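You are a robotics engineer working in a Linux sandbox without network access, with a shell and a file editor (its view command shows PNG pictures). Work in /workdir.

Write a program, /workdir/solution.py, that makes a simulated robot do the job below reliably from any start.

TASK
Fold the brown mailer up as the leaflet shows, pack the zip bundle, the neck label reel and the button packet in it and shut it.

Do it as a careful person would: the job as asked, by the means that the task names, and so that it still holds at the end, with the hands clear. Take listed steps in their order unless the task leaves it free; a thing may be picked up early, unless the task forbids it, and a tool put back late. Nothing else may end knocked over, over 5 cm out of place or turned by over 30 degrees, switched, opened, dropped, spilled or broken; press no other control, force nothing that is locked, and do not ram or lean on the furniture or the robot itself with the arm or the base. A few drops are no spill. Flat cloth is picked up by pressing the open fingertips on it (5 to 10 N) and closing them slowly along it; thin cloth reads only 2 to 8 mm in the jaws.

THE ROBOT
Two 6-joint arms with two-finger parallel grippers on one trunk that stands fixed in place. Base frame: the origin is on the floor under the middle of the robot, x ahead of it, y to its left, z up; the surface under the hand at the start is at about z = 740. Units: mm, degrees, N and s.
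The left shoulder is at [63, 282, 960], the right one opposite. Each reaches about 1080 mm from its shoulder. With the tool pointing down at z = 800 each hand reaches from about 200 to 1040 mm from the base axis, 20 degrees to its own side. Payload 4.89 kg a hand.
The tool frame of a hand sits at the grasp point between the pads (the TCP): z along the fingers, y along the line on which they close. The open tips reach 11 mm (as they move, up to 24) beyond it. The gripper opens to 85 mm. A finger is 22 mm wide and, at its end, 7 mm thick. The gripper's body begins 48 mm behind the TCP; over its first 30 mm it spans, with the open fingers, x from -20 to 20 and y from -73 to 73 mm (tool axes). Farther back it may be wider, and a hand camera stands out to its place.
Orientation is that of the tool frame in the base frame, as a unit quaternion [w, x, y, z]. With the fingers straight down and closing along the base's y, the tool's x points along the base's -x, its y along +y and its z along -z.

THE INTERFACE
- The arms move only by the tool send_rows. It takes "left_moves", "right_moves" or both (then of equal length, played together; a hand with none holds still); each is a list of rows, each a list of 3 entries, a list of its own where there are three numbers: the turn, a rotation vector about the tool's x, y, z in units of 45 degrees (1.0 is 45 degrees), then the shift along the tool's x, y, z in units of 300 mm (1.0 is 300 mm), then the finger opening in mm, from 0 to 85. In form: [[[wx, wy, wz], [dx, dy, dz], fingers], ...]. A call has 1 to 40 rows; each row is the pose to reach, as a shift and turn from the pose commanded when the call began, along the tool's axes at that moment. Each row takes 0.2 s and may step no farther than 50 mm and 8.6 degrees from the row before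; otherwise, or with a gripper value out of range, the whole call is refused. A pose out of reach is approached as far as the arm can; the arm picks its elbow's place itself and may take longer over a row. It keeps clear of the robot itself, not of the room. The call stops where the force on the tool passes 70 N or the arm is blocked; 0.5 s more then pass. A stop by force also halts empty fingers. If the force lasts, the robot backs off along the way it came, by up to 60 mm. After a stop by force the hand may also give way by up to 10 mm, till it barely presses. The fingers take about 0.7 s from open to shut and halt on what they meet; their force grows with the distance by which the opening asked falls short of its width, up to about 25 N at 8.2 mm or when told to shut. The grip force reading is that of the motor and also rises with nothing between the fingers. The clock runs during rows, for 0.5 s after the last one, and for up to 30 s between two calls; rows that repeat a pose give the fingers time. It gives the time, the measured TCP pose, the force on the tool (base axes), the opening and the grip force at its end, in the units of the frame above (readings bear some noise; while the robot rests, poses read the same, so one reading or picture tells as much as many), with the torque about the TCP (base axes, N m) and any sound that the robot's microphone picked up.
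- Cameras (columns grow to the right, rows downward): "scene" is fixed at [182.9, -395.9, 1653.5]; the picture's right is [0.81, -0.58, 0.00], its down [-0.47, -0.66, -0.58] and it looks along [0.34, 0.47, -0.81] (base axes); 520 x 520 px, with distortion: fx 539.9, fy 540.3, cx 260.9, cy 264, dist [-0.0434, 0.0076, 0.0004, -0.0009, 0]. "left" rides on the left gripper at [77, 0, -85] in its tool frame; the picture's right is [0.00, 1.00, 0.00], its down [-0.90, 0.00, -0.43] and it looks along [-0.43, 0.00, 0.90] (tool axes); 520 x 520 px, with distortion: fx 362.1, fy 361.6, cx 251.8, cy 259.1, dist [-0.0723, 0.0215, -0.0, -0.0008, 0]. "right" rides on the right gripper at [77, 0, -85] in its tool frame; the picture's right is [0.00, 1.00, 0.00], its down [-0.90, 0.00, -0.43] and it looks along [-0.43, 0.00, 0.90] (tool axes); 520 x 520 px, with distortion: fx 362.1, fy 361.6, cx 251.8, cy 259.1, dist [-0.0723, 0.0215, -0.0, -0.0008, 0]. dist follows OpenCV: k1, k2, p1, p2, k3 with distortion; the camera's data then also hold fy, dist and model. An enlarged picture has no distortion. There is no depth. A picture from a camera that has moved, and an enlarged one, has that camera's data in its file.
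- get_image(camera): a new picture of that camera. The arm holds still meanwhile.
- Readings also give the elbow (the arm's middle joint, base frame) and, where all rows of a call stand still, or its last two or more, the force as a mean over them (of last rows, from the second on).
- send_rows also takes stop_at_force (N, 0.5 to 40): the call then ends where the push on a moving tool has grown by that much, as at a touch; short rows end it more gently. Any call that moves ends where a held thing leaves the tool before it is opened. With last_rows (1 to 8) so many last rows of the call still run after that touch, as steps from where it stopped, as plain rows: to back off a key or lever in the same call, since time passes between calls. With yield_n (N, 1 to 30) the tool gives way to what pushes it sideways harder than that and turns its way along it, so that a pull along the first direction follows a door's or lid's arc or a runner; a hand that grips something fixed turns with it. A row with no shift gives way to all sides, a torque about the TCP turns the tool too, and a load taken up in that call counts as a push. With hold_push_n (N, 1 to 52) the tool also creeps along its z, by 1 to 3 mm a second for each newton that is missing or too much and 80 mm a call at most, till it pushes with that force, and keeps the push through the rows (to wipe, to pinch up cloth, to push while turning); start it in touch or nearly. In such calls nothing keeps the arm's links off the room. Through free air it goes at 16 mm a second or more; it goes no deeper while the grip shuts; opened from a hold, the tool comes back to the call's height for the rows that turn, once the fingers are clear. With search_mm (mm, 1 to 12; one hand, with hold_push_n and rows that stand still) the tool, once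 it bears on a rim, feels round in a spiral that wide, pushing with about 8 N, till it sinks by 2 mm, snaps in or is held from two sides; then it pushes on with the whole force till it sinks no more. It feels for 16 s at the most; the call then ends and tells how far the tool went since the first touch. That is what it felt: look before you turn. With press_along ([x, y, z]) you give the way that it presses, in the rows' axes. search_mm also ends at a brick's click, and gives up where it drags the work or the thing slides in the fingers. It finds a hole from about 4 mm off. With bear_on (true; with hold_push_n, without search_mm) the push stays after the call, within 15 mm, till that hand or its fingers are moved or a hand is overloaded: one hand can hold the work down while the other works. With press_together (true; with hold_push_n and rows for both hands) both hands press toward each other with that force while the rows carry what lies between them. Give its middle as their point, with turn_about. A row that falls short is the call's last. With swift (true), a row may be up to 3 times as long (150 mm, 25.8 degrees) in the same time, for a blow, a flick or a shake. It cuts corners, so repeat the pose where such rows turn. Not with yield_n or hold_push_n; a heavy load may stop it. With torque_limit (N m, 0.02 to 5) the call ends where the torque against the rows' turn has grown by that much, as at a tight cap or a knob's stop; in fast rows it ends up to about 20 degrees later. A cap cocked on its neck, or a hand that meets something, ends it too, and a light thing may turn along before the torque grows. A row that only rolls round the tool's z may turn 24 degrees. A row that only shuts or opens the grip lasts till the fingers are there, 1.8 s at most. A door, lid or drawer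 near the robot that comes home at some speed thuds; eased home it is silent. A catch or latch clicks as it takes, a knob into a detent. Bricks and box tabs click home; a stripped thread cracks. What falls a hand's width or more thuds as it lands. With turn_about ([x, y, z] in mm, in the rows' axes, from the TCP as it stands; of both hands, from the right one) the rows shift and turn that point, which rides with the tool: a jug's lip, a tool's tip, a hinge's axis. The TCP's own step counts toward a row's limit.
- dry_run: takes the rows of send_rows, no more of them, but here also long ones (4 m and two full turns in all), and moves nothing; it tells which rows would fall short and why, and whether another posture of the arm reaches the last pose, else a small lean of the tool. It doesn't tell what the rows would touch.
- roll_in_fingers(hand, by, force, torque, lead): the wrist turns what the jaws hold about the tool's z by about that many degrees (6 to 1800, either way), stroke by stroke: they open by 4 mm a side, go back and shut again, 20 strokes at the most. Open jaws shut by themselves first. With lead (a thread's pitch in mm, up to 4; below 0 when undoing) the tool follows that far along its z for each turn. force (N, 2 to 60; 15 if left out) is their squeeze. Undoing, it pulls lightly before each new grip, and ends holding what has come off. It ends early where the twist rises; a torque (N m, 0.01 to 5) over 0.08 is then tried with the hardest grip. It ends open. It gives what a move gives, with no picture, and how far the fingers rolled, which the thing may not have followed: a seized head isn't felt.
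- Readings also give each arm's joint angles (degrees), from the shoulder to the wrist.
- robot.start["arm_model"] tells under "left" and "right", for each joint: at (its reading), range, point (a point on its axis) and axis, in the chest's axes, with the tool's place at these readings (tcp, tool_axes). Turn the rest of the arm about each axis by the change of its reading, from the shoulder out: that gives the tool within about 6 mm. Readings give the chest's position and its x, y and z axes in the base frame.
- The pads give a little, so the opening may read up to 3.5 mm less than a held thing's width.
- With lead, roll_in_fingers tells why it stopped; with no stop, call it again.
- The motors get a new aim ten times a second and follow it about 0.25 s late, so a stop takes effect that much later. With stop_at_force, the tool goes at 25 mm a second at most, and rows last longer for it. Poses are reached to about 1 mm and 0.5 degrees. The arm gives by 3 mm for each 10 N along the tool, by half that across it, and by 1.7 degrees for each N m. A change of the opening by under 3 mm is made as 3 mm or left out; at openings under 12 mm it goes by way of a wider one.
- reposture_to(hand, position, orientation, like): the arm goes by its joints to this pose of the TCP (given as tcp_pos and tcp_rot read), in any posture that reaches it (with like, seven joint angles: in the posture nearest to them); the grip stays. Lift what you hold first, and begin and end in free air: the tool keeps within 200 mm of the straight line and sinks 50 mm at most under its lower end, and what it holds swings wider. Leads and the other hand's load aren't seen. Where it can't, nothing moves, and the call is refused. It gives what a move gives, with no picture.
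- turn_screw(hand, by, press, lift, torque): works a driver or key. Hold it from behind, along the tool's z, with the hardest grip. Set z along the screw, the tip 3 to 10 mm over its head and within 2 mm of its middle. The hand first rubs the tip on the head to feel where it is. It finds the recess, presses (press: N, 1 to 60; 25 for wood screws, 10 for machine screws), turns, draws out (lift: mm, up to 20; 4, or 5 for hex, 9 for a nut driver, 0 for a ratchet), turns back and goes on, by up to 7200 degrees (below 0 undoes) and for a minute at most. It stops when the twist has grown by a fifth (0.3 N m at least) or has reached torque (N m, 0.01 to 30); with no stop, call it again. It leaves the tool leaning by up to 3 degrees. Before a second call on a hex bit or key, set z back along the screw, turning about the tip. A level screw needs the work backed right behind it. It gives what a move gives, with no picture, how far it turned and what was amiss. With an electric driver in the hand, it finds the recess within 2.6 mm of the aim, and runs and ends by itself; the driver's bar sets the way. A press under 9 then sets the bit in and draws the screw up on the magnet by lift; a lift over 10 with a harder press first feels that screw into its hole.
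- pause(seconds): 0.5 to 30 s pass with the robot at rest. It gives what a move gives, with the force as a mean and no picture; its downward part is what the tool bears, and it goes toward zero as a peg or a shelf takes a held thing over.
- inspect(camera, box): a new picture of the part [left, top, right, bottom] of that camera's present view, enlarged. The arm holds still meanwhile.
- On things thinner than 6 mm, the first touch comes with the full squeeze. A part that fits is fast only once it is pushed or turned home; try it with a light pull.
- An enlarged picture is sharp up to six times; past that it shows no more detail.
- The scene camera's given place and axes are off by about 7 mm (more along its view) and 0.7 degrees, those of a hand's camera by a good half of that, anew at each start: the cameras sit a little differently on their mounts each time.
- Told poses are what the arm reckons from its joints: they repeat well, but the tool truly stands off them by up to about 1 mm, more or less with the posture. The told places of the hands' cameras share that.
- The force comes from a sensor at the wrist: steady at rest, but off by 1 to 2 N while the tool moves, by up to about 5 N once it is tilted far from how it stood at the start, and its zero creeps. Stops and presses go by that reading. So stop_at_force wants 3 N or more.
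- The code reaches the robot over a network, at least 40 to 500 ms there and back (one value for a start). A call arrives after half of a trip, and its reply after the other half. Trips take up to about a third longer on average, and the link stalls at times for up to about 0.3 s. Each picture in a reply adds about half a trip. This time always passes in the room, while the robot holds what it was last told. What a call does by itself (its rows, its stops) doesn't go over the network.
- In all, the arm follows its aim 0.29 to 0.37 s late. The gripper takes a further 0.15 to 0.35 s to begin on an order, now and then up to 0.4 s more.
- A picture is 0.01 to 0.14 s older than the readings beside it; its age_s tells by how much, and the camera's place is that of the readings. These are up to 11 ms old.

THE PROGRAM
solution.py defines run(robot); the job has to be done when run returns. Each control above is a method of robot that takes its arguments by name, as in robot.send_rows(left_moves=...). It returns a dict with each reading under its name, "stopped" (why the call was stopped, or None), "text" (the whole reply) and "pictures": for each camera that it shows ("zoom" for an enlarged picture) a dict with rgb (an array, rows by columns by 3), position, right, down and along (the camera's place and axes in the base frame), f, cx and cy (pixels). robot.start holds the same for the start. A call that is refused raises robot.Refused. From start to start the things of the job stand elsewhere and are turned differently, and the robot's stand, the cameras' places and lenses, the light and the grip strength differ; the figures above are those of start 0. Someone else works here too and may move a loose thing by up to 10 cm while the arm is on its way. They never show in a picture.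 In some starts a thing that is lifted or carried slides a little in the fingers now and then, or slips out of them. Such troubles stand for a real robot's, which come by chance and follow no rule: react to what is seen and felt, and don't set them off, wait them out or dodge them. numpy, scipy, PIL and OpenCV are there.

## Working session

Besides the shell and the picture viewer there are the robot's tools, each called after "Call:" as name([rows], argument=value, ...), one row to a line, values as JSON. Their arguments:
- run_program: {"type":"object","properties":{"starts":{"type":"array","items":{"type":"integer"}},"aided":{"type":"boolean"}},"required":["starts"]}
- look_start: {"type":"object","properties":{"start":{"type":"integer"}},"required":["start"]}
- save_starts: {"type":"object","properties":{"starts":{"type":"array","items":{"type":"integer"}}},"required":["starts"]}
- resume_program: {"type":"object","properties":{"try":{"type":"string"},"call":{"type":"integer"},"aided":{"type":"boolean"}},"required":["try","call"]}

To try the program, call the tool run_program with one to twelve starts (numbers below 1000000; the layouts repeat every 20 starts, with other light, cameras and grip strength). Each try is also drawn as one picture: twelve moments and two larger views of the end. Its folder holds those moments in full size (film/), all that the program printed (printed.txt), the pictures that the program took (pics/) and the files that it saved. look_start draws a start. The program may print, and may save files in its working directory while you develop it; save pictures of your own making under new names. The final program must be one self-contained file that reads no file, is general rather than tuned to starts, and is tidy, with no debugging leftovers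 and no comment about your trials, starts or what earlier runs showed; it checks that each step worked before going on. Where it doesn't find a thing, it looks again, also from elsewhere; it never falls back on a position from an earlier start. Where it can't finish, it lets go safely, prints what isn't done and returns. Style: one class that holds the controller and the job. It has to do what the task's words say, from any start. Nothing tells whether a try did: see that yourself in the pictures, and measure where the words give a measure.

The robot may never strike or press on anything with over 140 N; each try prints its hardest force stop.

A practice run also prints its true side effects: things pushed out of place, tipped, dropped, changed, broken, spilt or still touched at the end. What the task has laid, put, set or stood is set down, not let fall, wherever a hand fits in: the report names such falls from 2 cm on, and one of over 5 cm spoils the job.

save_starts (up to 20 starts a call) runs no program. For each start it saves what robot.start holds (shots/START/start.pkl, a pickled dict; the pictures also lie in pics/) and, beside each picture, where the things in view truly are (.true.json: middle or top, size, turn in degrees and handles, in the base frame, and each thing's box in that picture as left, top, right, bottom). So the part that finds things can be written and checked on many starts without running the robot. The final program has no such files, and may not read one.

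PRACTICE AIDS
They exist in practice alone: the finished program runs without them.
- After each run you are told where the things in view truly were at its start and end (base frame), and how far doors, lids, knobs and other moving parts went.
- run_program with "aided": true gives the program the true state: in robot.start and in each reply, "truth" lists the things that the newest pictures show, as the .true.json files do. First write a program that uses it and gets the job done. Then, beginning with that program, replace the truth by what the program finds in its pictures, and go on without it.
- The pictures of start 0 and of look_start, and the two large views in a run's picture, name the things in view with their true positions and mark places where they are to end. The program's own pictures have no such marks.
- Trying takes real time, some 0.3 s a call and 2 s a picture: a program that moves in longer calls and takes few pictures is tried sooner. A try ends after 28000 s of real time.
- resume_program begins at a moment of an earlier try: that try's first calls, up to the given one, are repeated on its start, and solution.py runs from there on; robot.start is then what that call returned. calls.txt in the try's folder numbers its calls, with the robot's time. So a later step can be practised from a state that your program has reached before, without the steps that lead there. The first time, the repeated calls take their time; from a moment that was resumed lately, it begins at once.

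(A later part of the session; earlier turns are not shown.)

Call:
run_program(starts=[126,127,128,129,130,131,132,133,134,136,139,143], aided=false)

```text
start 126: the program ran to its end; ended at 738 s after 355 calls; force stops 0; side effects: none; picture: runs/048_start126/film.png
truly, at the start (base frame, mm): brown mailer middle [457.0, 30.0, 741.0], turned -71.0 degrees; zip bundle middle [480.0, 335.0, 748.0], turned -152.0 degrees; brown mailer inside top [461.0, 32.0, 743.0], turned -71.0 degrees; neck label reel middle [657.0, -231.0, 748.0], turned -2.0 degrees; button packet middle [653.0, -349.0, 748.0], turned -161.0 degrees; brown mailer left lid wing middle [588.0, 191.0, 741.0], turned to 0.0 degrees (shut 90.0, open 0.0); brown mailer right inner wall middle [526.0, -164.0, 741.0], turned to 0.0 degrees (shut 90.0, open 0.0); brown mailer left back ear middle [503.0, 167.0, 741.0], turned to 0.0 degrees (shut 90.0, open 0.0); brown mailer lid middle [625.0, 89.0, 741.0], turned to -0.0 degrees (shut 90.0, open 0.0); brown mailer right wall top middle [513.0, -128.0, 741.0], turned to 0.0 degrees (shut 90.0, open 0.0); brown mailer tuck flap middle [704.0, 117.0, 741.0], turned to -0.0 degrees (shut 90.0, open 0.0); brown mailer right outer wall middle [500.0, -91.0, 741.0], turned to -0.0 degrees (shut 90.0, open 0.0); brown mailer back wall middle [542.0, 60.0, 741.0], turned to -0.0 degrees (shut 90.0, open 0.0); brown mailer right back ear middle [578.0, -48.0, 741.0], turned to 0.0 degrees (shut 90.0, open 0.0); brown mailer right front ear middle [412.0, -107.0, 741.0], turned to -0.0 degrees (shut 90.0, open 0.0); brown mailer left outer wall middle [414.0, 152.0, 741.0], turned to -0.0 degrees (shut 90.0, open 0.0)
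truly, at the end (base frame, mm): brown mailer right wall top middle [497.0, -89.0, 812.0], turned to 93.0 degrees (shut 90.0, open 0.0); brown mailer left wall top middle [496.0, 92.0, 812.0], turned to 92.8 degrees (shut 90.0, open 0.0); brown mailer right lid wing middle [499.0, -81.0, 784.0], turned to 89.2 degrees (shut 90.0, open 0.0); brown mailer left lid wing middle [498.0, 83.0, 784.0], turned to 89.9 degrees (shut 90.0, open 0.0); brown mailer lid middle [496.0, 1.0, 810.0], turned to 91.4 degrees (shut 90.0, open 0.0); brown mailer right outer wall middle [497.0, -92.0, 777.0], turned to 89.6 degrees (shut 90.0, open 0.0); brown mailer left outer wall middle [496.0, 95.0, 777.0], turned to 89.6 degrees (shut 90.0, open 0.0); brown mailer right inner wall middle [497.0, -85.0, 777.0], turned to 86.4 degrees (shut 90.0, open 0.0); brown mailer left inner wall middle [496.0, 88.0, 777.0], turned to 86.6 degrees (shut 90.0, open 0.0); brown mailer back wall middle [550.0, 2.0, 777.0], turned to 91.1 degrees (shut 90.0, open 0.0); brown mailer front wall middle [442.0, 1.0, 777.0], turned to 89.3 degrees (shut 90.0, open 0.0); brown mailer tuck flap middle [445.0, 1.0, 776.0], turned to 88.2 degrees (shut 90.0, open 0.0)
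truly, parts that move: brown mailer left lid wing turns from 90 (shut) to 0 (open) degrees: 0 at the start, 0 to 157 on the way, 89.9 at the end; brown mailer right inner wall turns from 90 (shut) to 0 (open) degrees: 0 at the start, 0 to 106.5 on the way, 86.4 at the end; brown mailer left back ear turns from 90 (shut) to 0 (open) degrees: 0 at the start, -4.6 to 147 on the way, 89.5 at the end; brown mailer lid turns from 90 (shut) to 0 (open) degrees: -0 at the start, -1.7 to 91.5 on the way, 91.4 at the end; brown mailer right wall top turns from 90 (shut) to 0 (open) degrees: 0 at the start, 0 to 99.3 on the way, 93 at the end; brown mailer tuck flap turns from 90 (shut) to 0 (open) degrees: -0 at the start, -0.1 to 115.6 on the way, 88.2 at the end; brown mailer right outer wall turns from 90 (shut) to 0 (open) degrees: -0 at the start, -0 to 90.3 on the way, 89.6 at the end; brown mailer back wall turns from 90 (shut) to 0 (open) degrees: -0 at the start, -0 to 91.1 on the way, 91.1 at the end
The mailer is packed and shut.

start 127: the program ran to its end; ended at 806 s after 368 calls; force stops 0; side effects: none; picture: runs/048_start127/film.png
truly, at the start (base frame, mm): brown mailer middle [523.0, -46.0, 741.0], turned -71.0 degrees; zip bundle middle [545.0, 291.0, 748.0], turned 82.0 degrees; brown mailer inside top [527.0, -45.0, 743.0], turned -71.0 degrees; neck label reel middle [494.0, -296.0, 748.0], turned -2.0 degrees; button packet middle [773.0, -183.0, 748.0], turned 158.0 degrees; brown mailer right inner wall middle [591.0, -241.0, 741.0], turned to 0.0 degrees (shut 90.0, open 0.0); brown mailer right wall top middle [578.0, -205.0, 741.0], turned to 0.0 degrees (shut 90.0, open 0.0); brown mailer left lid wing middle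 [656.0, 114.0, 741.0], turned to 0.0 degrees (shut 90.0, open 0.0); brown mailer right outer wall middle [565.0, -168.0, 741.0], turned to -0.0 degrees (shut 90.0, open 0.0); brown mailer right front ear middle [477.0, -183.0, 741.0], turned to -0.0 degrees (shut 90.0, open 0.0); brown mailer right back ear middle [644.0, -125.0, 741.0], turned to 0.0 degrees (shut 90.0, open 0.0); brown mailer left back ear middle [570.0, 90.0, 741.0], turned to 0.0 degrees (shut 90.0, open 0.0); brown mailer tuck flap middle [771.0, 39.0, 741.0], turned to -0.0 degrees (shut 90.0, open 0.0); brown mailer lid middle [691.0, 11.0, 741.0], turned to -0.0 degrees (shut 90.0, open 0.0); brown mailer right lid wing middle [726.0, -91.0, 741.0], turned to 0.0 degrees (shut 90.0, open 0.0); brown mailer left inner wall middle [456.0, 149.0, 741.0], turned to 0.0 degrees (shut 90.0, open 0.0)
truly, at the end (base frame, mm): brown mailer middle [522.0, 0.0, 741.0], turned -90.0 degrees; brown mailer left wall top middle [522.0, 90.0, 812.0], turned to 91.1 degrees (shut 90.0, open 0.0); brown mailer right wall top middle [522.0, -91.0, 812.0], turned to 93.0 degrees (shut 90.0, open 0.0); brown mailer left lid wing middle [524.0, 82.0, 784.0], turned to 89.8 degrees (shut 90.0, open 0.0); brown mailer right lid wing middle [524.0, -82.0, 784.0], turned to 91.0 degrees (shut 90.0, open 0.0); brown mailer lid middle [522.0, 0.0, 810.0], turned to 91.5 degrees (shut 90.0, open 0.0); brown mailer left outer wall middle [522.0, 93.0, 777.0], turned to 89.6 degrees (shut 90.0, open 0.0); brown mailer right outer wall middle [522.0, -94.0, 777.0], turned to 89.6 degrees (shut 90.0, open 0.0); brown mailer left inner wall middle [522.0, 86.0, 777.0], turned to 88.3 degrees (shut 90.0, open 0.0); brown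 mailer right inner wall middle [522.0, -87.0, 777.0], turned to 86.4 degrees (shut 90.0, open 0.0); brown mailer back wall middle [575.0, 0.0, 777.0], turned to 91.0 degrees (shut 90.0, open 0.0); brown mailer front wall middle [467.0, 0.0, 777.0], turned to 89.3 degrees (shut 90.0, open 0.0); brown mailer tuck flap middle [470.0, 0.0, 776.0], turned to 88.2 degrees (shut 90.0, open 0.0)
truly, parts that move: brown mailer right inner wall turns from 90 (shut) to 0 (open) degrees: 0 at the start, 0 to 109.4 on the way, 86.4 at the end; brown mailer right wall top turns from 90 (shut) to 0 (open) degrees: 0 at the start, 0 to 99.3 on the way, 93 at the end; brown mailer left lid wing turns from 90 (shut) to 0 (open) degrees: 0 at the start, 0 to 159.2 on the way, 89.8 at the end; brown mailer right outer wall turns from 90 (shut) to 0 (open) degrees: -0 at the start, -0 to 90.3 on the way, 89.6 at the end; brown mailer right front ear turns from 90 (shut) to 0 (open) degrees: -0 at the start, -5.5 to 146.6 on the way, 89.5 at the end; brown mailer right back ear turns from 90 (shut) to 0 (open) degrees: 0 at the start, -1 to 146.8 on the way, 89.5 at the end; brown mailer left back ear turns from 90 (shut) to 0 (open) degrees: 0 at the start, -4.6 to 146.5 on the way, 89.5 at the end; brown mailer tuck flap turns from 90 (shut) to 0 (open) degrees: -0 at the start, -0 to 115.3 on the way, 88.2 at the end
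The mailer is packed and shut.

start 128: the program ran to its end; ended at 944 s after 379 calls; force stops 0; side effects: none; picture: runs/048_start128/film.png
truly, at the start (base frame, mm): brown mailer middle [579.0, 92.0, 741.0], turned -127.0 degrees; zip bundle middle [529.0, 411.0, 748.0], turned -176.0 degrees; brown mailer inside top [582.0, 89.0, 743.0], turned -127.0 degrees; neck label reel middle [477.0, -245.0, 748.0], turned -92.0 degrees; button packet middle [694.0, -198.0, 748.0], turned 103.0 degrees; brown mailer left inner wall middle [702.0, 257.0, 741.0], turned to 0.0 degrees (shut 90.0, open 0.0); brown mailer left wall top middle [679.0, 226.0, 741.0], turned to 0.0 degrees (shut 90.0, open 0.0); brown mailer right lid wing middle [655.0, -101.0, 741.0], turned to 0.0 degrees (shut 90.0, open 0.0); brown mailer left front ear middle [576.0, 236.0, 741.0], turned to -0.0 degrees (shut 90.0, open 0.0); brown mailer left outer wall middle [656.0, 195.0, 741.0], turned to -0.0 degrees (shut 90.0, open 0.0); brown mailer tuck flap middle [788.0, -65.0, 741.0], turned to -0.0 degrees (shut 90.0, open 0.0); brown mailer right back ear middle [581.0, -52.0, 741.0], turned to 0.0 degrees (shut 90.0, open 0.0); brown mailer lid middle [721.0, -15.0, 741.0], turned to -0.0 degrees (shut 90.0, open 0.0); brown mailer left back ear middle [717.0, 130.0, 741.0], turned to 0.0 degrees (shut 90.0, open 0.0); brown mailer front wall middle [507.0, 145.0, 741.0], turned to 0.0 degrees (shut 90.0, open 0.0); brown mailer right inner wall middle [455.0, -73.0, 741.0], turned to 0.0 degrees (shut 90.0, open 0.0)
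truly, at the end (base frame, mm): brown mailer left wall top middle [521.0, 91.0, 812.0], turned to 91.5 degrees (shut 90.0, open 0.0); brown mailer right wall top middle [522.0, -89.0, 812.0], turned to 93.0 degrees (shut 90.0, open 0.0); brown mailer left lid wing middle [523.0, 83.0, 784.0], turned to 90.6 degrees (shut 90.0, open 0.0); brown mailer right lid wing middle [524.0, -81.0, 784.0], turned to 90.6 degrees (shut 90.0, open 0.0); brown mailer lid middle [522.0, 1.0, 810.0], turned to 91.4 degrees (shut 90.0, open 0.0); brown mailer left outer wall middle [521.0, 95.0, 777.0], turned to 89.6 degrees (shut 90.0, open 0.0); brown mailer right outer wall middle [522.0, -93.0, 777.0], turned to 89.6 degrees (shut 90.0, open 0.0); brown mailer left inner wall middle [521.0, 87.0, 777.0], turned to 87.9 degrees (shut 90.0, open 0.0); brown mailer right inner wall middle [522.0, -85.0, 777.0], turned to 86.4 degrees (shut 90.0, open 0.0); brown mailer back wall middle [575.0, 1.0, 777.0], turned to 91.1 degrees (shut 90.0, open 0.0); brown mailer front wall middle [467.0, 1.0, 777.0], turned to 89.3 degrees (shut 90.0, open 0.0); brown mailer tuck flap middle [470.0, 1.0, 776.0], turned to 88.2 degrees (shut 90.0, open 0.0)
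truly, parts that move: brown mailer left inner wall turns from 90 (shut) to 0 (open) degrees: 0 at the start, 0 to 104.2 on the way, 87.9 at the end; brown mailer left wall top turns from 90 (shut) to 0 (open) degrees: 0 at the start, -0.3 to 91.8 on the way, 91.5 at the end; brown mailer right lid wing turns from 90 (shut) to 0 (open) degrees: 0 at the start, 0 to 156.6 on the way, 90.6 at the end; brown mailer left front ear turns from 90 (shut) to 0 (open) degrees: -0 at the start, -6.3 to 145.1 on the way, 89.5 at the end; brown mailer left outer wall turns from 90 (shut) to 0 (open) degrees: -0 at the start, -0.7 to 90.5 on the way, 89.6 at the end; brown mailer tuck flap turns from 90 (shut) to 0 (open) degrees: -0 at the start, -0 to 117.3 on the way, 88.2 at the end; brown mailer right back ear turns from 90 (shut) to 0 (open) degrees: 0 at the start, -1 to 146.7 on the way, 89.5 at the end; brown mailer lid turns from 90 (shut) to 0 (open) degrees: -0 at the start, -1.9 to 91.5 on the way, 91.4 at the end
Setback: the button packet is not in the fingers
The mailer is packed and shut.

start 129: the program ran to its end; ended at 906 s after 387 calls; force stops 0; side effects: none; picture: runs/048_start129/film.png
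truly, at the start (base frame, mm): brown mailer middle [511.0, 72.0, 741.0], turned -111.0 degrees; zip bundle middle [644.0, 397.0, 748.0], turned 139.0 degrees; brown mailer inside top [515.0, 71.0, 743.0], turned -111.0 degrees; neck label reel middle [669.0, -229.0, 748.0], turned 96.0 degrees; button packet middle [698.0, -305.0, 748.0], turned 173.0 degrees; brown mailer left inner wall middle [584.0, 265.0, 741.0], turned to 0.0 degrees (shut 90.0, open 0.0); brown mailer left wall top middle [570.0, 229.0, 741.0], turned to 0.0 degrees (shut 90.0, open 0.0); brown mailer left outer wall middle [557.0, 193.0, 741.0], turned to -0.0 degrees (shut 90.0, open 0.0); brown mailer left front ear middle [469.0, 210.0, 741.0], turned to -0.0 degrees (shut 90.0, open 0.0); brown mailer left back ear middle [634.0, 147.0, 741.0], turned to 0.0 degrees (shut 90.0, open 0.0); brown mailer front wall middle [427.0, 104.0, 741.0], turned to 0.0 degrees (shut 90.0, open 0.0); brown mailer left lid wing middle [715.0, 111.0, 741.0], turned to 0.0 degrees (shut 90.0, open 0.0); brown mailer back wall middle [595.0, 40.0, 741.0], turned to -0.0 degrees (shut 90.0, open 0.0); brown mailer right lid wing middle [638.0, -92.0, 741.0], turned to 0.0 degrees (shut 90.0, open 0.0); brown mailer lid middle [677.0, 9.0, 741.0], turned to -0.0 degrees (shut 90.0, open 0.0); brown mailer right back ear middle [553.0, -66.0, 741.0], turned to 0.0 degrees (shut 90.0, open 0.0)
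truly, at the end (base frame, mm): brown mailer left wall top middle [520.0, 90.0, 812.0], turned to 91.1 degrees (shut 90.0, open 0.0); brown mailer right wall top middle [522.0, -90.0, 812.0], turned to 93.3 degrees (shut 90.0, open 0.0); brown mailer left lid wing middle [522.0, 82.0, 784.0], turned to 89.7 degrees (shut 90.0, open 0.0); brown mailer right lid wing middle [523.0, -82.0, 784.0], turned to 90.5 degrees (shut 90.0, open 0.0); brown mailer left outer wall middle [520.0, 93.0, 777.0], turned to 89.6 degrees (shut 90.0, open 0.0); brown mailer lid middle [521.0, 0.0, 810.0], turned to 91.4 degrees (shut 90.0, open 0.0); brown mailer right outer wall middle [522.0, -94.0, 777.0], turned to 89.6 degrees (shut 90.0, open 0.0); brown mailer left inner wall middle [520.0, 86.0, 777.0], turned to 88.4 degrees (shut 90.0, open 0.0); brown mailer right inner wall middle [522.0, -87.0, 777.0], turned to 86.1 degrees (shut 90.0, open 0.0); brown mailer back wall middle [574.0, 0.0, 777.0], turned to 91.1 degrees (shut 90.0, open 0.0); brown mailer front wall middle [466.0, -1.0, 777.0], turned to 89.3 degrees (shut 90.0, open 0.0); brown mailer tuck flap middle [470.0, -1.0, 776.0], turned to 88.2 degrees (shut 90.0, open 0.0)
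truly, parts that move: brown mailer left inner wall turns from 90 (shut) to 0 (open) degrees: 0 at the start, 0 to 102.1 on the way, 88.4 at the end; brown mailer left wall top turns from 90 (shut) to 0 (open) degrees: 0 at the start, -0.6 to 91.3 on the way, 91.1 at the end; brown mailer left outer wall turns from 90 (shut) to 0 (open) degrees: -0 at the start, -0 to 90.4 on the way, 89.6 at the end; brown mailer left front ear turns from 90 (shut) to 0 (open) degrees: -0 at the start, -9.2 to 146.3 on the way, 89.5 at the end; brown mailer left back ear turns from 90 (shut) to 0 (open) degrees: 0 at the start, -4.8 to 144.8 on the way, 89.5 at the end; brown mailer front wall turns from 90 (shut) to 0 (open) degrees: 0 at the start, 0 to 139.5 on the way, 89.3 at the end; brown mailer left lid wing turns from 90 (shut) to 0 (open) degrees: 0 at the start, 0 to 155.6 on the way, 89.7 at the end; brown mailer back wall turns from 90 (shut) to 0 (open) degrees: -0 at the start, -0 to 91.1 on the way, 91.1 at the end
Setback: the button packet is not in the fingers
Setback: the zip bundle is not in the fingers
The mailer is packed and shut.

start 130: the program ran to its end; ended at 777 s after 365 calls; force stops 0; side effects: none; picture: runs/048_start130/film.png
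truly, at the start (base frame, mm): brown mailer middle [663.0, 159.0, 741.0], turned -157.0 degrees; zip bundle middle [620.0, 359.0, 748.0], turned -164.0 degrees; brown mailer inside top [665.0, 156.0, 743.0], turned -157.0 degrees; neck label reel middle [513.0, -110.0, 748.0], turned 9.0 degrees; button packet middle [673.0, -204.0, 748.0], turned 68.0 degrees; brown mailer right lid wing middle [633.0, -46.0, 741.0], turned to 0.0 degrees (shut 90.0, open 0.0); brown mailer right back ear middle [593.0, 34.0, 741.0], turned to 0.0 degrees (shut 90.0, open 0.0); brown mailer left front ear middle [733.0, 285.0, 741.0], turned to -0.0 degrees (shut 90.0, open 0.0); brown mailer front wall middle [628.0, 241.0, 741.0], turned to 0.0 degrees (shut 90.0, open 0.0); brown mailer right inner wall middle [474.0, 78.0, 741.0], turned to 0.0 degrees (shut 90.0, open 0.0); brown mailer right wall top middle [509.0, 93.0, 741.0], turned to -0.0 degrees (shut 90.0, open 0.0); brown mailer lid middle [733.0, -4.0, 741.0], turned to -0.0 degrees (shut 90.0, open 0.0); brown mailer tuck flap middle [766.0, -81.0, 741.0], turned to -0.0 degrees (shut 90.0, open 0.0); brown mailer right outer wall middle [545.0, 108.0, 741.0], turned to -0.0 degrees (shut 90.0, open 0.0); brown mailer back wall middle [698.0, 77.0, 741.0], turned to -0.0 degrees (shut 90.0, open 0.0); brown mailer right front ear middle [524.0, 195.0, 741.0], turned to -0.0 degrees (shut 90.0, open 0.0)
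truly, at the end (base frame, mm): brown mailer right wall top middle [555.0, -91.0, 812.0], turned to 93.0 degrees (shut 90.0, open 0.0); brown mailer left wall top middle [554.0, 90.0, 813.0], turned to 90.1 degrees (shut 90.0, open 0.0); brown mailer right lid wing middle [557.0, -82.0, 784.0], turned to 90.1 degrees (shut 90.0, open 0.0); brown mailer left lid wing middle [556.0, 82.0, 784.0], turned to 89.2 degrees (shut 90.0, open 0.0); brown mailer lid middle [555.0, 0.0, 810.0], turned to 91.4 degrees (shut 90.0, open 0.0); brown mailer right outer wall middle [555.0, -94.0, 777.0], turned to 89.6 degrees (shut 90.0, open 0.0); brown mailer left outer wall middle [554.0, 93.0, 777.0], turned to 89.6 degrees (shut 90.0, open 0.0); brown mailer right inner wall middle [555.0, -87.0, 777.0], turned to 86.4 degrees (shut 90.0, open 0.0); brown mailer left inner wall middle [554.0, 86.0, 778.0], turned to 89.3 degrees (shut 90.0, open 0.0); brown mailer back wall middle [608.0, 0.0, 777.0], turned to 91.1 degrees (shut 90.0, open 0.0); brown mailer front wall middle [500.0, -1.0, 777.0], turned to 89.3 degrees (shut 90.0, open 0.0); brown mailer tuck flap middle [503.0, -1.0, 776.0], turned to 88.2 degrees (shut 90.0, open 0.0)
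truly, parts that move: brown mailer right lid wing turns from 90 (shut) to 0 (open) degrees: 0 at the start, 0 to 157.5 on the way, 90.1 at the end; brown mailer right back ear turns from 90 (shut) to 0 (open) degrees: 0 at the start, -1 to 146.7 on the way, 89.5 at the end; brown mailer left front ear turns from 90 (shut) to 0 (open) degrees: -0 at the start, -9.3 to 145.7 on the way, 89.5 at the end; brown mailer front wall turns from 90 (shut) to 0 (open) degrees: 0 at the start, 0 to 139.6 on the way, 89.3 at the end; brown mailer right inner wall turns from 90 (shut) to 0 (open) degrees: 0 at the start, 0 to 101.1 on the way, 86.4 at the end; brown mailer right wall top turns from 90 (shut) to 0 (open) degrees: -0 at the start, -0 to 99.5 on the way, 93 at the end; brown mailer lid turns from 90 (shut) to 0 (open) degrees: -0 at the start, -1.8 to 91.5 on the way, 91.4 at the end; brown mailer tuck flap turns from 90 (shut) to 0 (open) degrees: -0 at the start, -0.2 to 114.6 on the way, 88.2 at the end
The mailer is packed and shut.

start 131: the program ran to its end; ended at 785 s after 359 calls; force stops 0; side effects: none; picture: runs/048_start131/film.png
truly, at the start (base frame, mm): brown mailer middle [526.0, 107.0, 741.0], turned -89.0 degrees; zip bundle middle [701.0, 404.0, 748.0], turned -130.0 degrees; brown mailer inside top [530.0, 107.0, 743.0], turned -89.0 degrees; neck label reel middle [500.0, -201.0, 748.0], turned 53.0 degrees; button packet middle [667.0, -169.0, 748.0], turned -62.0 degrees; brown mailer left inner wall middle [523.0, 313.0, 741.0], turned to 0.0 degrees (shut 90.0, open 0.0); brown mailer left wall top middle [523.0, 275.0, 741.0], turned to 0.0 degrees (shut 90.0, open 0.0); brown mailer right inner wall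 middle [530.0, -99.0, 741.0], turned to 0.0 degrees (shut 90.0, open 0.0); brown mailer left back ear middle [612.0, 222.0, 741.0], turned to 0.0 degrees (shut 90.0, open 0.0); brown mailer right wall top middle [529.0, -61.0, 741.0], turned to 0.0 degrees (shut 90.0, open 0.0); brown mailer left outer wall middle [524.0, 236.0, 741.0], turned to -0.0 degrees (shut 90.0, open 0.0); brown mailer left lid wing middle [701.0, 218.0, 741.0], turned to 0.0 degrees (shut 90.0, open 0.0); brown mailer right outer wall middle [528.0, -22.0, 741.0], turned to -0.0 degrees (shut 90.0, open 0.0); brown mailer right back ear middle [616.0, -6.0, 741.0], turned to 0.0 degrees (shut 90.0, open 0.0); brown mailer right lid wing middle [705.0, 1.0, 741.0], turned to 0.0 degrees (shut 90.0, open 0.0); brown mailer right front ear middle [440.0, -9.0, 741.0], turned to -0.0 degrees (shut 90.0, open 0.0)
truly, at the end (base frame, mm): brown mailer left wall top middle [520.0, 91.0, 812.0], turned to 92.9 degrees (shut 90.0, open 0.0); brown mailer right wall top middle [522.0, -89.0, 812.0], turned to 93.0 degrees (shut 90.0, open 0.0); brown mailer left lid wing middle [522.0, 83.0, 784.0], turned to 90.3 degrees (shut 90.0, open 0.0); brown mailer right lid wing middle [523.0, -81.0, 784.0], turned to 89.5 degrees (shut 90.0, open 0.0); brown mailer lid middle [521.0, 1.0, 810.0], turned to 91.4 degrees (shut 90.0, open 0.0); brown mailer left outer wall middle [520.0, 95.0, 777.0], turned to 89.6 degrees (shut 90.0, open 0.0); brown mailer right outer wall middle [522.0, -92.0, 777.0], turned to 89.6 degrees (shut 90.0, open 0.0); brown mailer left inner wall middle [520.0, 88.0, 777.0], turned to 86.5 degrees (shut 90.0, open 0.0); brown mailer right inner wall middle [522.0, -85.0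, 777.0], turned to 86.4 degrees (shut 90.0, open 0.0); brown mailer back wall middle [574.0, 2.0, 777.0], turned to 91.1 degrees (shut 90.0, open 0.0); brown mailer front wall middle [467.0, 1.0, 777.0], turned to 89.3 degrees (shut 90.0, open 0.0); brown mailer tuck flap middle [470.0, 1.0, 776.0], turned to 88.2 degrees (shut 90.0, open 0.0)
truly, parts that move: brown mailer left inner wall turns from 90 (shut) to 0 (open) degrees: 0 at the start, 0 to 100.9 on the way, 86.5 at the end; brown mailer left wall top turns from 90 (shut) to 0 (open) degrees: 0 at the start, -0.1 to 93.1 on the way, 92.9 at the end; brown mailer right inner wall turns from 90 (shut) to 0 (open) degrees: 0 at the start, 0 to 108.9 on the way, 86.4 at the end; brown mailer left back ear turns from 90 (shut) to 0 (open) degrees: 0 at the start, -4.3 to 148 on the way, 89.5 at the end; brown mailer right wall top turns from 90 (shut) to 0 (open) degrees: 0 at the start, 0 to 99.3 on the way, 93 at the end; brown mailer left outer wall turns from 90 (shut) to 0 (open) degrees: -0 at the start, -2.8 to 90.5 on the way, 89.6 at the end; brown mailer left lid wing turns from 90 (shut) to 0 (open) degrees: 0 at the start, 0 to 157.6 on the way, 90.3 at the end; brown mailer right outer wall turns from 90 (shut) to 0 (open) degrees: -0 at the start, -0 to 90.3 on the way, 89.6 at the end
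The mailer is packed and shut.

start 132: the program ran to its end; ended at 806 s after 385 calls; force stops 0; side effects: none; picture: runs/048_start132/film.png
truly, at the start (base frame, mm): brown mailer middle [590.0, 130.0, 741.0], turned -104.0 degrees; zip bundle middle [762.0, 503.0, 748.0], turned -101.0 degrees; brown mailer inside top [594.0, 129.0, 743.0], turned -104.0 degrees; neck label reel middle [680.0, -332.0, 748.0], turned 172.0 degrees; button packet middle [582.0, -301.0, 748.0], turned 5.0 degrees; brown mailer left front ear middle [533.0, 262.0, 741.0], turned to -0.0 degrees (shut 90.0, open 0.0); brown mailer right inner wall middle [540.0, -69.0, 741.0], turned to 0.0 degrees (shut 90.0, open 0.0); brown mailer left outer wall middle [622.0, 255.0, 741.0], turned to -0.0 degrees (shut 90.0, open 0.0); brown mailer right wall top middle [549.0, -32.0, 741.0], turned to 0.0 degrees (shut 90.0, open 0.0); brown mailer left wall top middle [631.0, 293.0, 741.0], turned to 0.0 degrees (shut 90.0, open 0.0); brown mailer front wall middle [504.0, 152.0, 741.0], turned to 0.0 degrees (shut 90.0, open 0.0); brown mailer left inner wall middle [641.0, 330.0, 741.0], turned to 0.0 degrees (shut 90.0, open 0.0); brown mailer right outer wall middle [559.0, 5.0, 741.0], turned to -0.0 degrees (shut 90.0, open 0.0); brown mailer left back ear middle [704.0, 219.0, 741.0], turned to 0.0 degrees (shut 90.0, open 0.0); brown mailer right back ear middle [648.0, -2.0, 741.0], turned to 0.0 degrees (shut 90.0, open 0.0); brown mailer right front ear middle [477.0, 42.0, 741.0], turned to -0.0 degrees (shut 90.0, open 0.0)
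truly, at the end (base frame, mm): brown mailer left wall top middle [557.0, 91.0, 812.0], turned to 93.2 degrees (shut 90.0, open 0.0); brown mailer right wall top middle [558.0, -90.0, 812.0], turned to 92.8 degrees (shut 90.0, open 0.0); brown mailer left lid wing middle [559.0, 82.0, 784.0], turned to 90.1 degrees (shut 90.0, open 0.0); brown mailer right lid wing middle [560.0, -82.0, 784.0], turned to 89.6 degrees (shut 90.0, open 0.0); brown mailer lid middle [558.0, 1.0, 810.0], turned to 91.4 degrees (shut 90.0, open 0.0); brown mailer left outer wall middle [557.0, 94.0, 777.0], turned to 89.6 degrees (shut 90.0, open 0.0); brown mailer left inner wall middle [557.0, 87.0, 777.0], turned to 86.2 degrees (shut 90.0, open 0.0); brown mailer right outer wall middle [558.0, -93.0, 777.0], turned to 89.6 degrees (shut 90.0, open 0.0); brown mailer right inner wall middle [558.0, -86.0, 777.0], turned to 86.6 degrees (shut 90.0, open 0.0); brown mailer back wall middle [611.0, 1.0, 777.0], turned to 91.1 degrees (shut 90.0, open 0.0); brown mailer front wall middle [503.0, 0.0, 777.0], turned to 89.3 degrees (shut 90.0, open 0.0); brown mailer tuck flap middle [506.0, 0.0, 776.0], turned to 88.2 degrees (shut 90.0, open 0.0)
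truly, parts that move: brown mailer left front ear turns from 90 (shut) to 0 (open) degrees: -0 at the start, -10.3 to 145.9 on the way, 89.5 at the end; brown mailer right inner wall turns from 90 (shut) to 0 (open) degrees: 0 at the start, 0 to 109.7 on the way, 86.6 at the end; brown mailer left outer wall turns from 90 (shut) to 0 (open) degrees: -0 at the start, -1.5 to 90.4 on the way, 89.6 at the end; brown mailer right wall top turns from 90 (shut) to 0 (open) degrees: 0 at the start, 0 to 99.3 on the way, 92.8 at the end; brown mailer left wall top turns from 90 (shut) to 0 (open) degrees: 0 at the start, 0 to 93.5 on the way, 93.2 at the end; brown mailer front wall turns from 90 (shut) to 0 (open) degrees: 0 at the start, 0 to 140.1 on the way, 89.3 at the end; brown mailer left inner wall turns from 90 (shut) to 0 (open) degrees: 0 at the start, 0 to 101 on the way, 86.2 at the end; brown mailer right outer wall turns from 90 (shut) to 0 (open) degrees: -0 at the start, -0 to 90.3 on the way, 89.6 at the end
The mailer is packed and shut.

start 133: the program ran to its end; ended at 807 s after 365 calls; force stops 0; side effects: none; picture: runs/048_start133/film.png
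truly, at the start (base frame, mm): brown mailer middle [663.0, 74.0, 741.0], turned -58.0 degrees; zip bundle middle [778.0, 429.0, 748.0], turned 173.0 degrees; brown mailer inside top [667.0, 76.0, 743.0], turned -58.0 degrees; neck label reel middle [860.0, -168.0, 748.0], turned -48.0 degrees; button packet middle [653.0, -291.0, 748.0], turned -141.0 degrees; brown mailer left wall top middle [575.0, 216.0, 741.0], turned to 0.0 degrees (shut 90.0, open 0.0); brown mailer right inner wall middle [772.0, -102.0, 741.0], turned to 0.0 degrees (shut 90.0, open 0.0); brown mailer left inner wall middle [555.0, 249.0, 741.0], turned to 0.0 degrees (shut 90.0, open 0.0); brown mailer left outer wall middle [595.0, 183.0, 741.0], turned to -0.0 degrees (shut 90.0, open 0.0); brown mailer right wall top middle [751.0, -69.0, 741.0], turned to 0.0 degrees (shut 90.0, open 0.0); brown mailer right front ear middle [648.0, -70.0, 741.0], turned to -0.0 degrees (shut 90.0, open 0.0); brown mailer left back ear middle [678.0, 217.0, 741.0], turned to 0.0 degrees (shut 90.0, open 0.0); brown mailer left front ear middle [528.0, 124.0, 741.0], turned to -0.0 degrees (shut 90.0, open 0.0); brown mailer right outer wall middle [731.0, -36.0, 741.0], turned to -0.0 degrees (shut 90.0, open 0.0); brown mailer left lid wing middle [757.0, 259.0, 741.0], turned to 0.0 degrees (shut 90.0, open 0.0); brown mailer back wall middle [739.0, 121.0, 741.0], turned to -0.0 degrees (shut 90.0, open 0.0)
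truly, at the end (base frame, mm): brown mailer left wall top middle [556.0, 92.0, 812.0], turned to 92.8 degrees (shut 90.0, open 0.0); brown mailer right wall top middle [558.0, -89.0, 812.0], turned to 91.3 degrees (shut 90.0, open 0.0); brown mailer left lid wing middle [558.0, 83.0, 784.0], turned to 90.1 degrees (shut 90.0, open 0.0); brown mailer right lid wing middle [560.0, -81.0, 784.0], turned to 89.2 degrees (shut 90.0, open 0.0); brown mailer lid middle [557.0, 1.0, 810.0], turned to 91.4 degrees (shut 90.0, open 0.0); brown mailer left outer wall middle [556.0, 95.0, 777.0], turned to 89.6 degrees (shut 90.0, open 0.0); brown mailer left inner wall middle [556.0, 88.0, 777.0], turned to 86.6 degrees (shut 90.0, open 0.0); brown mailer right outer wall middle [558.0, -92.0, 777.0], turned to 89.6 degrees (shut 90.0, open 0.0); brown mailer right inner wall middle [558.0, -85.0, 777.0], turned to 88.2 degrees (shut 90.0, open 0.0); brown mailer back wall middle [610.0, 2.0, 777.0], turned to 91.1 degrees (shut 90.0, open 0.0); brown mailer front wall middle [502.0, 1.0, 777.0], turned to 89.3 degrees (shut 90.0, open 0.0); brown mailer tuck flap middle [505.0, 1.0, 776.0], turned to 88.2 degrees (shut 90.0, open 0.0)
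truly, parts that move: brown mailer left wall top turns from 90 (shut) to 0 (open) degrees: 0 at the start, 0 to 93.1 on the way, 92.8 at the end; brown mailer right inner wall turns from 90 (shut) to 0 (open) degrees: 0 at the start, 0 to 109.3 on the way, 88.2 at the end; brown mailer left inner wall turns from 90 (shut) to 0 (open) degrees: 0 at the start, 0 to 108.5 on the way, 86.6 at the end; brown mailer left outer wall turns from 90 (shut) to 0 (open) degrees: -0 at the start, -0 to 90.4 on the way, 89.6 at the end; brown mailer right wall top turns from 90 (shut) to 0 (open) degrees: 0 at the start, 0 to 99.6 on the way, 91.3 at the end; brown mailer right front ear turns from 90 (shut) to 0 (open) degrees: -0 at the start, -7.4 to 144.6 on the way, 89.5 at the end; brown mailer left back ear turns from 90 (shut) to 0 (open) degrees: 0 at the start, -4.6 to 145.5 on the way, 89.5 at the end; brown mailer left front ear turns from 90 (shut) to 0 (open) degrees: -0 at the start, -7.4 to 145.2 on the way, 89.5 at the end
The mailer is packed and shut.

start 134: the program ran to its end; ended at 818 s after 369 calls; force stops 0; side effects: none; picture: runs/048_start134/film.png
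truly, at the start (base frame, mm): brown mailer middle [489.0, 168.0, 741.0], turned -80.0 degrees; zip bundle middle [585.0, 490.0, 748.0], turned -133.0 degrees; brown mailer inside top [493.0, 168.0, 743.0], turned -80.0 degrees; neck label reel middle [462.0, -208.0, 748.0], turned 50.0 degrees; button packet middle [675.0, -11.0, 748.0], turned -162.0 degrees; brown mailer left inner wall middle [454.0, 371.0, 741.0], turned to 0.0 degrees (shut 90.0, open 0.0); brown mailer right inner wall middle [523.0, -36.0, 741.0], turned to 0.0 degrees (shut 90.0, open 0.0); brown mailer left wall top middle [461.0, 333.0, 741.0], turned to 0.0 degrees (shut 90.0, open 0.0); brown mailer right wall top middle [517.0, 2.0, 741.0], turned to 0.0 degrees (shut 90.0, open 0.0); brown mailer left back ear middle [557.0, 295.0, 741.0], turned to 0.0 degrees (shut 90.0, open 0.0); brown mailer left lid wing middle [645.0, 304.0, 741.0], turned to 0.0 degrees (shut 90.0, open 0.0); brown mailer left outer wall middle [467.0, 295.0, 741.0], turned to -0.0 degrees (shut 90.0, open 0.0); brown mailer right outer wall middle [510.0, 40.0, 741.0], turned to -0.0 degrees (shut 90.0, open 0.0); brown mailer right back ear middle [595.0, 70.0, 741.0], turned to 0.0 degrees (shut 90.0, open 0.0); brown mailer right front ear middle [421.0, 41.0, 741.0], turned to -0.0 degrees (shut 90.0, open 0.0); brown mailer left front ear middle [383.0, 265.0, 741.0], turned to -0.0 degrees (shut 90.0, open 0.0)
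truly, at the end (base frame, mm): brown mailer left wall top middle [495.0, 90.0, 812.0], turned to 92.9 degrees (shut 90.0, open 0.0); brown mailer right wall top middle [495.0, -90.0, 812.0], turned to 93.1 degrees (shut 90.0, open 0.0); brown mailer left lid wing middle [496.0, 82.0, 784.0], turned to 90.6 degrees (shut 90.0, open 0.0); brown mailer right lid wing middle [496.0, -82.0, 784.0], turned to 90.1 degrees (shut 90.0, open 0.0); brown mailer lid middle [495.0, 0.0, 810.0], turned to 91.4 degrees (shut 90.0, open 0.0); brown mailer left outer wall middle [495.0, 94.0, 777.0], turned to 89.6 degrees (shut 90.0, open 0.0); brown mailer right outer wall middle [495.0, -93.0, 777.0], turned to 89.6 degrees (shut 90.0, open 0.0); brown mailer left inner wall middle [495.0, 86.0, 777.0], turned to 86.5 degrees (shut 90.0, open 0.0); brown mailer right inner wall middle [495.0, -86.0, 777.0], turned to 86.3 degrees (shut 90.0, open 0.0); brown mailer back wall middle [548.0, 0.0, 777.0], turned to 91.1 degrees (shut 90.0, open 0.0); brown mailer front wall middle [440.0, 0.0, 777.0], turned to 89.3 degrees (shut 90.0, open 0.0); brown mailer tuck flap middle [443.0, 0.0, 776.0], turned to 88.2 degrees (shut 90.0, open 0.0)
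truly, parts that move: brown mailer left inner wall turns from 90 (shut) to 0 (open) degrees: 0 at the start, 0 to 102.2 on the way, 86.5 at the end; brown mailer right inner wall turns from 90 (shut) to 0 (open) degrees: 0 at the start, 0 to 98.8 on the way, 86.3 at the end; brown mailer left wall top turns from 90 (shut) to 0 (open) degrees: 0 at the start, 0 to 93.1 on the way, 92.9 at the end; brown mailer right wall top turns from 90 (shut) to 0 (open) degrees: 0 at the start, -0.2 to 99.3 on the way, 93.1 at the end; brown mailer left back ear turns from 90 (shut) to 0 (open) degrees: 0 at the start, -4.4 to 146.8 on the way, 89.5 at the end; brown mailer left lid wing turns from 90 (shut) to 0 (open) degrees: 0 at the start, 0 to 157.9 on the way, 90.6 at the end; brown mailer left outer wall turns from 90 (shut) to 0 (open) degrees: -0 at the start, -0.7 to 90.5 on the way, 89.6 at the end; brown mailer right outer wall turns from 90 (shut) to 0 (open) degrees: -0 at the start, -0 to 90.3 on the way, 89.6 at the end
Setback: the button packet is not in the fingers
The mailer is packed and shut.

start 136: the program ran to its end; ended at 744 s after 357 calls; force stops 0; side effects: none; picture: runs/048_start136/film.png
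truly, at the start (base frame, mm): brown mailer middle [426.0, 113.0, 741.0], turned -96.0 degrees; zip bundle middle [618.0, 430.0, 748.0], turned -19.0 degrees; brown mailer inside top [430.0, 113.0, 743.0], turned -96.0 degrees; neck label reel middle [422.0, -244.0, 748.0], turned 61.0 degrees; button packet middle [508.0, -197.0, 748.0], turned -57.0 degrees; brown mailer left lid wing middle [613.0, 202.0, 741.0], turned to 0.0 degrees (shut 90.0, open 0.0); brown mailer left inner wall middle [448.0, 318.0, 741.0], turned to 0.0 degrees (shut 90.0, open 0.0); brown mailer right lid wing middle [591.0, -13.0, 741.0], turned to 0.0 degrees (shut 90.0, open 0.0); brown mailer left back ear middle [526.0, 217.0, 741.0], turned to 0.0 degrees (shut 90.0, open 0.0); brown mailer right inner wall middle [404.0, -92.0, 741.0], turned to 0.0 degrees (shut 90.0, open 0.0); brown mailer right back ear middle [502.0, -10.0, 741.0], turned to 0.0 degrees (shut 90.0, open 0.0); brown mailer left wall top middle [444.0, 280.0, 741.0], turned to 0.0 degrees (shut 90.0, open 0.0); brown mailer right wall top middle [408.0, -54.0, 741.0], turned to 0.0 degrees (shut 90.0, open 0.0); brown mailer left outer wall middle [440.0, 241.0, 741.0], turned to -0.0 degrees (shut 90.0, open 0.0); brown mailer right outer wall middle [413.0, -15.0, 741.0], turned to -0.0 degrees (shut 90.0, open 0.0); mailer leaflet middle [884.0, 124.0, 873.0], turned -90.0 degrees
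truly, at the end (base frame, mm): brown mailer right wall top middle [445.0, -90.0, 812.0], turned to 93.0 degrees (shut 90.0, open 0.0); brown mailer left wall top middle [445.0, 90.0, 812.0], turned to 92.4 degrees (shut 90.0, open 0.0); brown mailer right lid wing middle [447.0, -82.0, 784.0], turned to 90.0 degrees (shut 90.0, open 0.0); brown mailer left lid wing middle [446.0, 82.0, 784.0], turned to 89.2 degrees (shut 90.0, open 0.0); brown mailer lid middle [445.0, 0.0, 810.0], turned to 91.4 degrees (shut 90.0, open 0.0); brown mailer right outer wall middle [445.0, -94.0, 777.0], turned to 89.6 degrees (shut 90.0, open 0.0); brown mailer right inner wall middle [445.0, -86.0, 777.0], turned to 86.4 degrees (shut 90.0, open 0.0); brown mailer left outer wall middle [445.0, 94.0, 777.0], turned to 89.6 degrees (shut 90.0, open 0.0); brown mailer left inner wall middle [445.0, 86.0, 777.0], turned to 87.1 degrees (shut 90.0, open 0.0); brown mailer back wall middle [498.0, 0.0, 777.0], turned to 91.1 degrees (shut 90.0, open 0.0); brown mailer front wall middle [390.0, 0.0, 777.0], turned to 89.3 degrees (shut 90.0, open 0.0); brown mailer tuck flap middle [393.0, 0.0, 776.0], turned to 88.2 degrees (shut 90.0, open 0.0)
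truly, parts that move: brown mailer left lid wing turns from 90 (shut) to 0 (open) degrees: 0 at the start, 0 to 156 on the way, 89.2 at the end; brown mailer left inner wall turns from 90 (shut) to 0 (open) degrees: 0 at the start, 0 to 106.3 on the way, 87.1 at the end; brown mailer right lid wing turns from 90 (shut) to 0 (open) degrees: 0 at the start, 0 to 157.4 on the way, 90 at the end; brown mailer left back ear turns from 90 (shut) to 0 (open) degrees: 0 at the start, -4.8 to 144.9 on the way, 89.5 at the end; brown mailer right inner wall turns from 90 (shut) to 0 (open) degrees: 0 at the start, 0 to 109.7 on the way, 86.4 at the end; brown mailer right back ear turns from 90 (shut) to 0 (open) degrees: 0 at the start, -1 to 146.1 on the way, 89.5 at the end; brown mailer left wall top turns from 90 (shut) to 0 (open) degrees: 0 at the start, -0.5 to 92.6 on the way, 92.4 at the end; brown mailer right wall top turns from 90 (shut) to 0 (open) degrees: 0 at the start, -0.1 to 99.6 on the way, 93 at the end
The mailer is packed and shut.

start 139: the program ran to its end; ended at 816 s after 358 calls; force stops 0; side effects: none; picture: runs/048_start139/film.png
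truly, at the start (base frame, mm): brown mailer middle [452.0, 6.0, 741.0], turned -104.0 degrees; zip bundle middle [456.0, 462.0, 748.0], turned 104.0 degrees; brown mailer inside top [456.0, 5.0, 743.0], turned -104.0 degrees; neck label reel middle [556.0, -275.0, 748.0], turned -155.0 degrees; button packet middle [674.0, -262.0, 748.0], turned -112.0 degrees; brown mailer right lid wing middle [596.0, -143.0, 741.0], turned to 0.0 degrees (shut 90.0, open 0.0); brown mailer right back ear middle [509.0, -126.0, 741.0], turned to 0.0 degrees (shut 90.0, open 0.0); brown mailer left inner wall middle [503.0, 205.0, 741.0], turned to 0.0 degrees (shut 90.0, open 0.0); brown mailer lid middle [624.0, -38.0, 741.0], turned to -0.0 degrees (shut 90.0, open 0.0); brown mailer tuck flap middle [705.0, -59.0, 741.0], turned to -0.0 degrees (shut 90.0, open 0.0); brown mailer left wall top middle [494.0, 168.0, 741.0], turned to 0.0 degrees (shut 90.0, open 0.0); brown mailer left back ear middle [566.0, 94.0, 741.0], turned to 0.0 degrees (shut 90.0, open 0.0); brown mailer back wall middle [539.0, -17.0, 741.0], turned to -0.0 degrees (shut 90.0, open 0.0); brown mailer left outer wall middle [484.0, 131.0, 741.0], turned to -0.0 degrees (shut 90.0, open 0.0); brown mailer right wall top middle [410.0, -157.0, 741.0], turned to 0.0 degrees (shut 90.0, open 0.0); brown mailer right inner wall middle [401.0, -194.0, 741.0], turned to 0.0 degrees (shut 90.0, open 0.0)
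truly, at the end (base frame, mm): brown mailer left wall top middle [446.0, 91.0, 812.0], turned to 92.3 degrees (shut 90.0, open 0.0); brown mailer right wall top middle [448.0, -89.0, 812.0], turned to 91.3 degrees (shut 90.0, open 0.0); brown mailer left lid wing middle [448.0, 83.0, 784.0], turned to 90.6 degrees (shut 90.0, open 0.0); brown mailer right lid wing middle [449.0, -81.0, 784.0], turned to 90.3 degrees (shut 90.0, open 0.0); brown mailer lid middle [447.0, 1.0, 810.0], turned to 91.4 degrees (shut 90.0, open 0.0); brown mailer left outer wall middle [446.0, 94.0, 777.0], turned to 89.6 degrees (shut 90.0, open 0.0); brown mailer right outer wall middle [448.0, -93.0, 777.0], turned to 89.6 degrees (shut 90.0, open 0.0); brown mailer left inner wall middle [446.0, 87.0, 777.0], turned to 87.1 degrees (shut 90.0, open 0.0); brown mailer right inner wall middle [448.0, -85.0, 777.0], turned to 88.1 degrees (shut 90.0, open 0.0); brown mailer back wall middle [500.0, 1.0, 777.0], turned to 91.1 degrees (shut 90.0, open 0.0); brown mailer front wall middle [392.0, 0.0, 777.0], turned to 89.3 degrees (shut 90.0, open 0.0); brown mailer tuck flap middle [395.0, 0.0, 776.0], turned to 88.2 degrees (shut 90.0, open 0.0)
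truly, parts that move: brown mailer right lid wing turns from 90 (shut) to 0 (open) degrees: 0 at the start, 0 to 157.3 on the way, 90.3 at the end; brown mailer right back ear turns from 90 (shut) to 0 (open) degrees: 0 at the start, -1 to 146.4 on the way, 89.5 at the end; brown mailer left inner wall turns from 90 (shut) to 0 (open) degrees: 0 at the start, 0 to 103.7 on the way, 87.1 at the end; brown mailer lid turns from 90 (shut) to 0 (open) degrees: -0 at the start, -2 to 91.5 on the way, 91.4 at the end; brown mailer tuck flap turns from 90 (shut) to 0 (open) degrees: -0 at the start, -0 to 119.2 on the way, 88.2 at the end; brown mailer left wall top turns from 90 (shut) to 0 (open) degrees: 0 at the start, -0.2 to 92.5 on the way, 92.3 at the end; brown mailer left back ear turns from 90 (shut) to 0 (open) degrees: 0 at the start, -4.4 to 147 on the way, 89.5 at the end; brown mailer back wall turns from 90 (shut) to 0 (open) degrees: -0 at the start, -0 to 91.1 on the way, 91.1 at the end
The mailer is packed and shut.

start 143: the program ran to its end; ended at 747 s after 358 calls; force stops 0; side effects: none; picture: runs/048_start143/film.png
truly, at the start (base frame, mm): brown mailer middle [581.0, 27.0, 741.0], turned -97.0 degrees; zip bundle middle [717.0, 321.0, 748.0], turned -153.0 degrees; brown mailer inside top [585.0, 27.0, 743.0], turned -97.0 degrees; neck label reel middle [536.0, -265.0, 748.0], turned -2.0 degrees; button packet middle [698.0, -345.0, 748.0], turned 25.0 degrees; brown mailer left outer wall middle [597.0, 155.0, 741.0], turned to -0.0 degrees (shut 90.0, open 0.0); brown mailer left wall top middle [602.0, 194.0, 741.0], turned to 0.0 degrees (shut 90.0, open 0.0); brown mailer left front ear middle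 [508.0, 152.0, 741.0], turned to -0.0 degrees (shut 90.0, open 0.0); brown mailer left inner wall middle [607.0, 232.0, 741.0], turned to 0.0 degrees (shut 90.0, open 0.0); brown mailer left back ear middle [683.0, 129.0, 741.0], turned to 0.0 degrees (shut 90.0, open 0.0); brown mailer right inner wall middle [554.0, -177.0, 741.0], turned to 0.0 degrees (shut 90.0, open 0.0); brown mailer front wall middle [492.0, 39.0, 741.0], turned to 0.0 degrees (shut 90.0, open 0.0); brown mailer right wall top middle [559.0, -139.0, 741.0], turned to 0.0 degrees (shut 90.0, open 0.0); brown mailer back wall middle [670.0, 16.0, 741.0], turned to -0.0 degrees (shut 90.0, open 0.0); brown mailer right outer wall middle [564.0, -101.0, 741.0], turned to -0.0 degrees (shut 90.0, open 0.0); brown mailer left lid wing middle [770.0, 112.0, 741.0], turned to 0.0 degrees (shut 90.0, open 0.0)
truly, at the end (base frame, mm): brown mailer left wall top middle [556.0, 91.0, 812.0], turned to 92.8 degrees (shut 90.0, open 0.0); brown mailer right wall top middle [557.0, -89.0, 812.0], turned to 92.4 degrees (shut 90.0, open 0.0); brown mailer left lid wing middle [557.0, 82.0, 784.0], turned to 90.8 degrees (shut 90.0, open 0.0); brown mailer right lid wing middle [559.0, -82.0, 784.0], turned to 89.2 degrees (shut 90.0, open 0.0); brown mailer lid middle [556.0, 1.0, 810.0], turned to 91.4 degrees (shut 90.0, open 0.0); brown mailer left outer wall middle [555.0, 94.0, 777.0], turned to 89.6 degrees (shut 90.0, open 0.0); brown mailer right outer wall middle [557.0, -93.0, 777.0], turned to 89.6 degrees (shut 90.0, open 0.0); brown mailer left inner wall middle [556.0, 87.0, 777.0], turned to 86.6 degrees (shut 90.0, open 0.0); brown mailer right inner wall middle [557.0, -86.0, 777.0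], turned to 87.0 degrees (shut 90.0, open 0.0); brown mailer back wall middle [610.0, 1.0, 777.0], turned to 91.1 degrees (shut 90.0, open 0.0); brown mailer front wall middle [502.0, 0.0, 777.0], turned to 89.3 degrees (shut 90.0, open 0.0); brown mailer tuck flap middle [505.0, 0.0, 776.0], turned to 88.2 degrees (shut 90.0, open 0.0)
truly, parts that move: brown mailer left outer wall turns from 90 (shut) to 0 (open) degrees: -0 at the start, -0 to 90.5 on the way, 89.6 at the end; brown mailer left wall top turns from 90 (shut) to 0 (open) degrees: 0 at the start, -0.1 to 93.1 on the way, 92.8 at the end; brown mailer left front ear turns from 90 (shut) to 0 (open) degrees: -0 at the start, -8.5 to 147.7 on the way, 89.5 at the end; brown mailer left inner wall turns from 90 (shut) to 0 (open) degrees: 0 at the start, 0 to 109.9 on the way, 86.6 at the end; brown mailer left back ear turns from 90 (shut) to 0 (open) degrees: 0 at the start, -4.1 to 146.3 on the way, 89.5 at the end; brown mailer right inner wall turns from 90 (shut) to 0 (open) degrees: 0 at the start, 0 to 99.1 on the way, 87 at the end; brown mailer front wall turns from 90 (shut) to 0 (open) degrees: 0 at the start, 0 to 139.2 on the way, 89.3 at the end; brown mailer right wall top turns from 90 (shut) to 0 (open) degrees: 0 at the start, 0 to 99.3 on the way, 92.4 at the end
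The mailer is packed and shut.
```

```bash
cd /workdir; cat my/packed.py; python3 my/packed.py 048; cmp solution.py final_048.py && cmp solution.py runs/048_start126/solution.py && echo same
```

```text
# packed.py RUN : montage of the box just before the lid is shut (left hand camera) for each start
import sys,glob,cv2,numpy as np
ims=[]
for d in sorted(glob.glob(f'/workdir/runs/{sys.argv[1]}_start*'),key=lambda d:int(d.split('start')[-1])):
    fs=[f for f in sorted(glob.glob(d+'/pics/*_left.png')) if '/000_' not in f]
    im=cv2.imread(fs[-3]); im=np.clip(im*(230/np.percentile(im,98)),0,255).astype(np.uint8)[110:400,115:405].copy()
    cv2.putText(im,d.split('start')[-1],(4,18),0,0.6,(0,0,255),2); ims.append(im)
while len(ims)%4: ims.append(ims[0]*0)
cv2.imwrite('/workdir/my/m.png',np.vstack([np.hstack(ims[i:i+4]) for i in range(0,len(ims),4)]))
same
```

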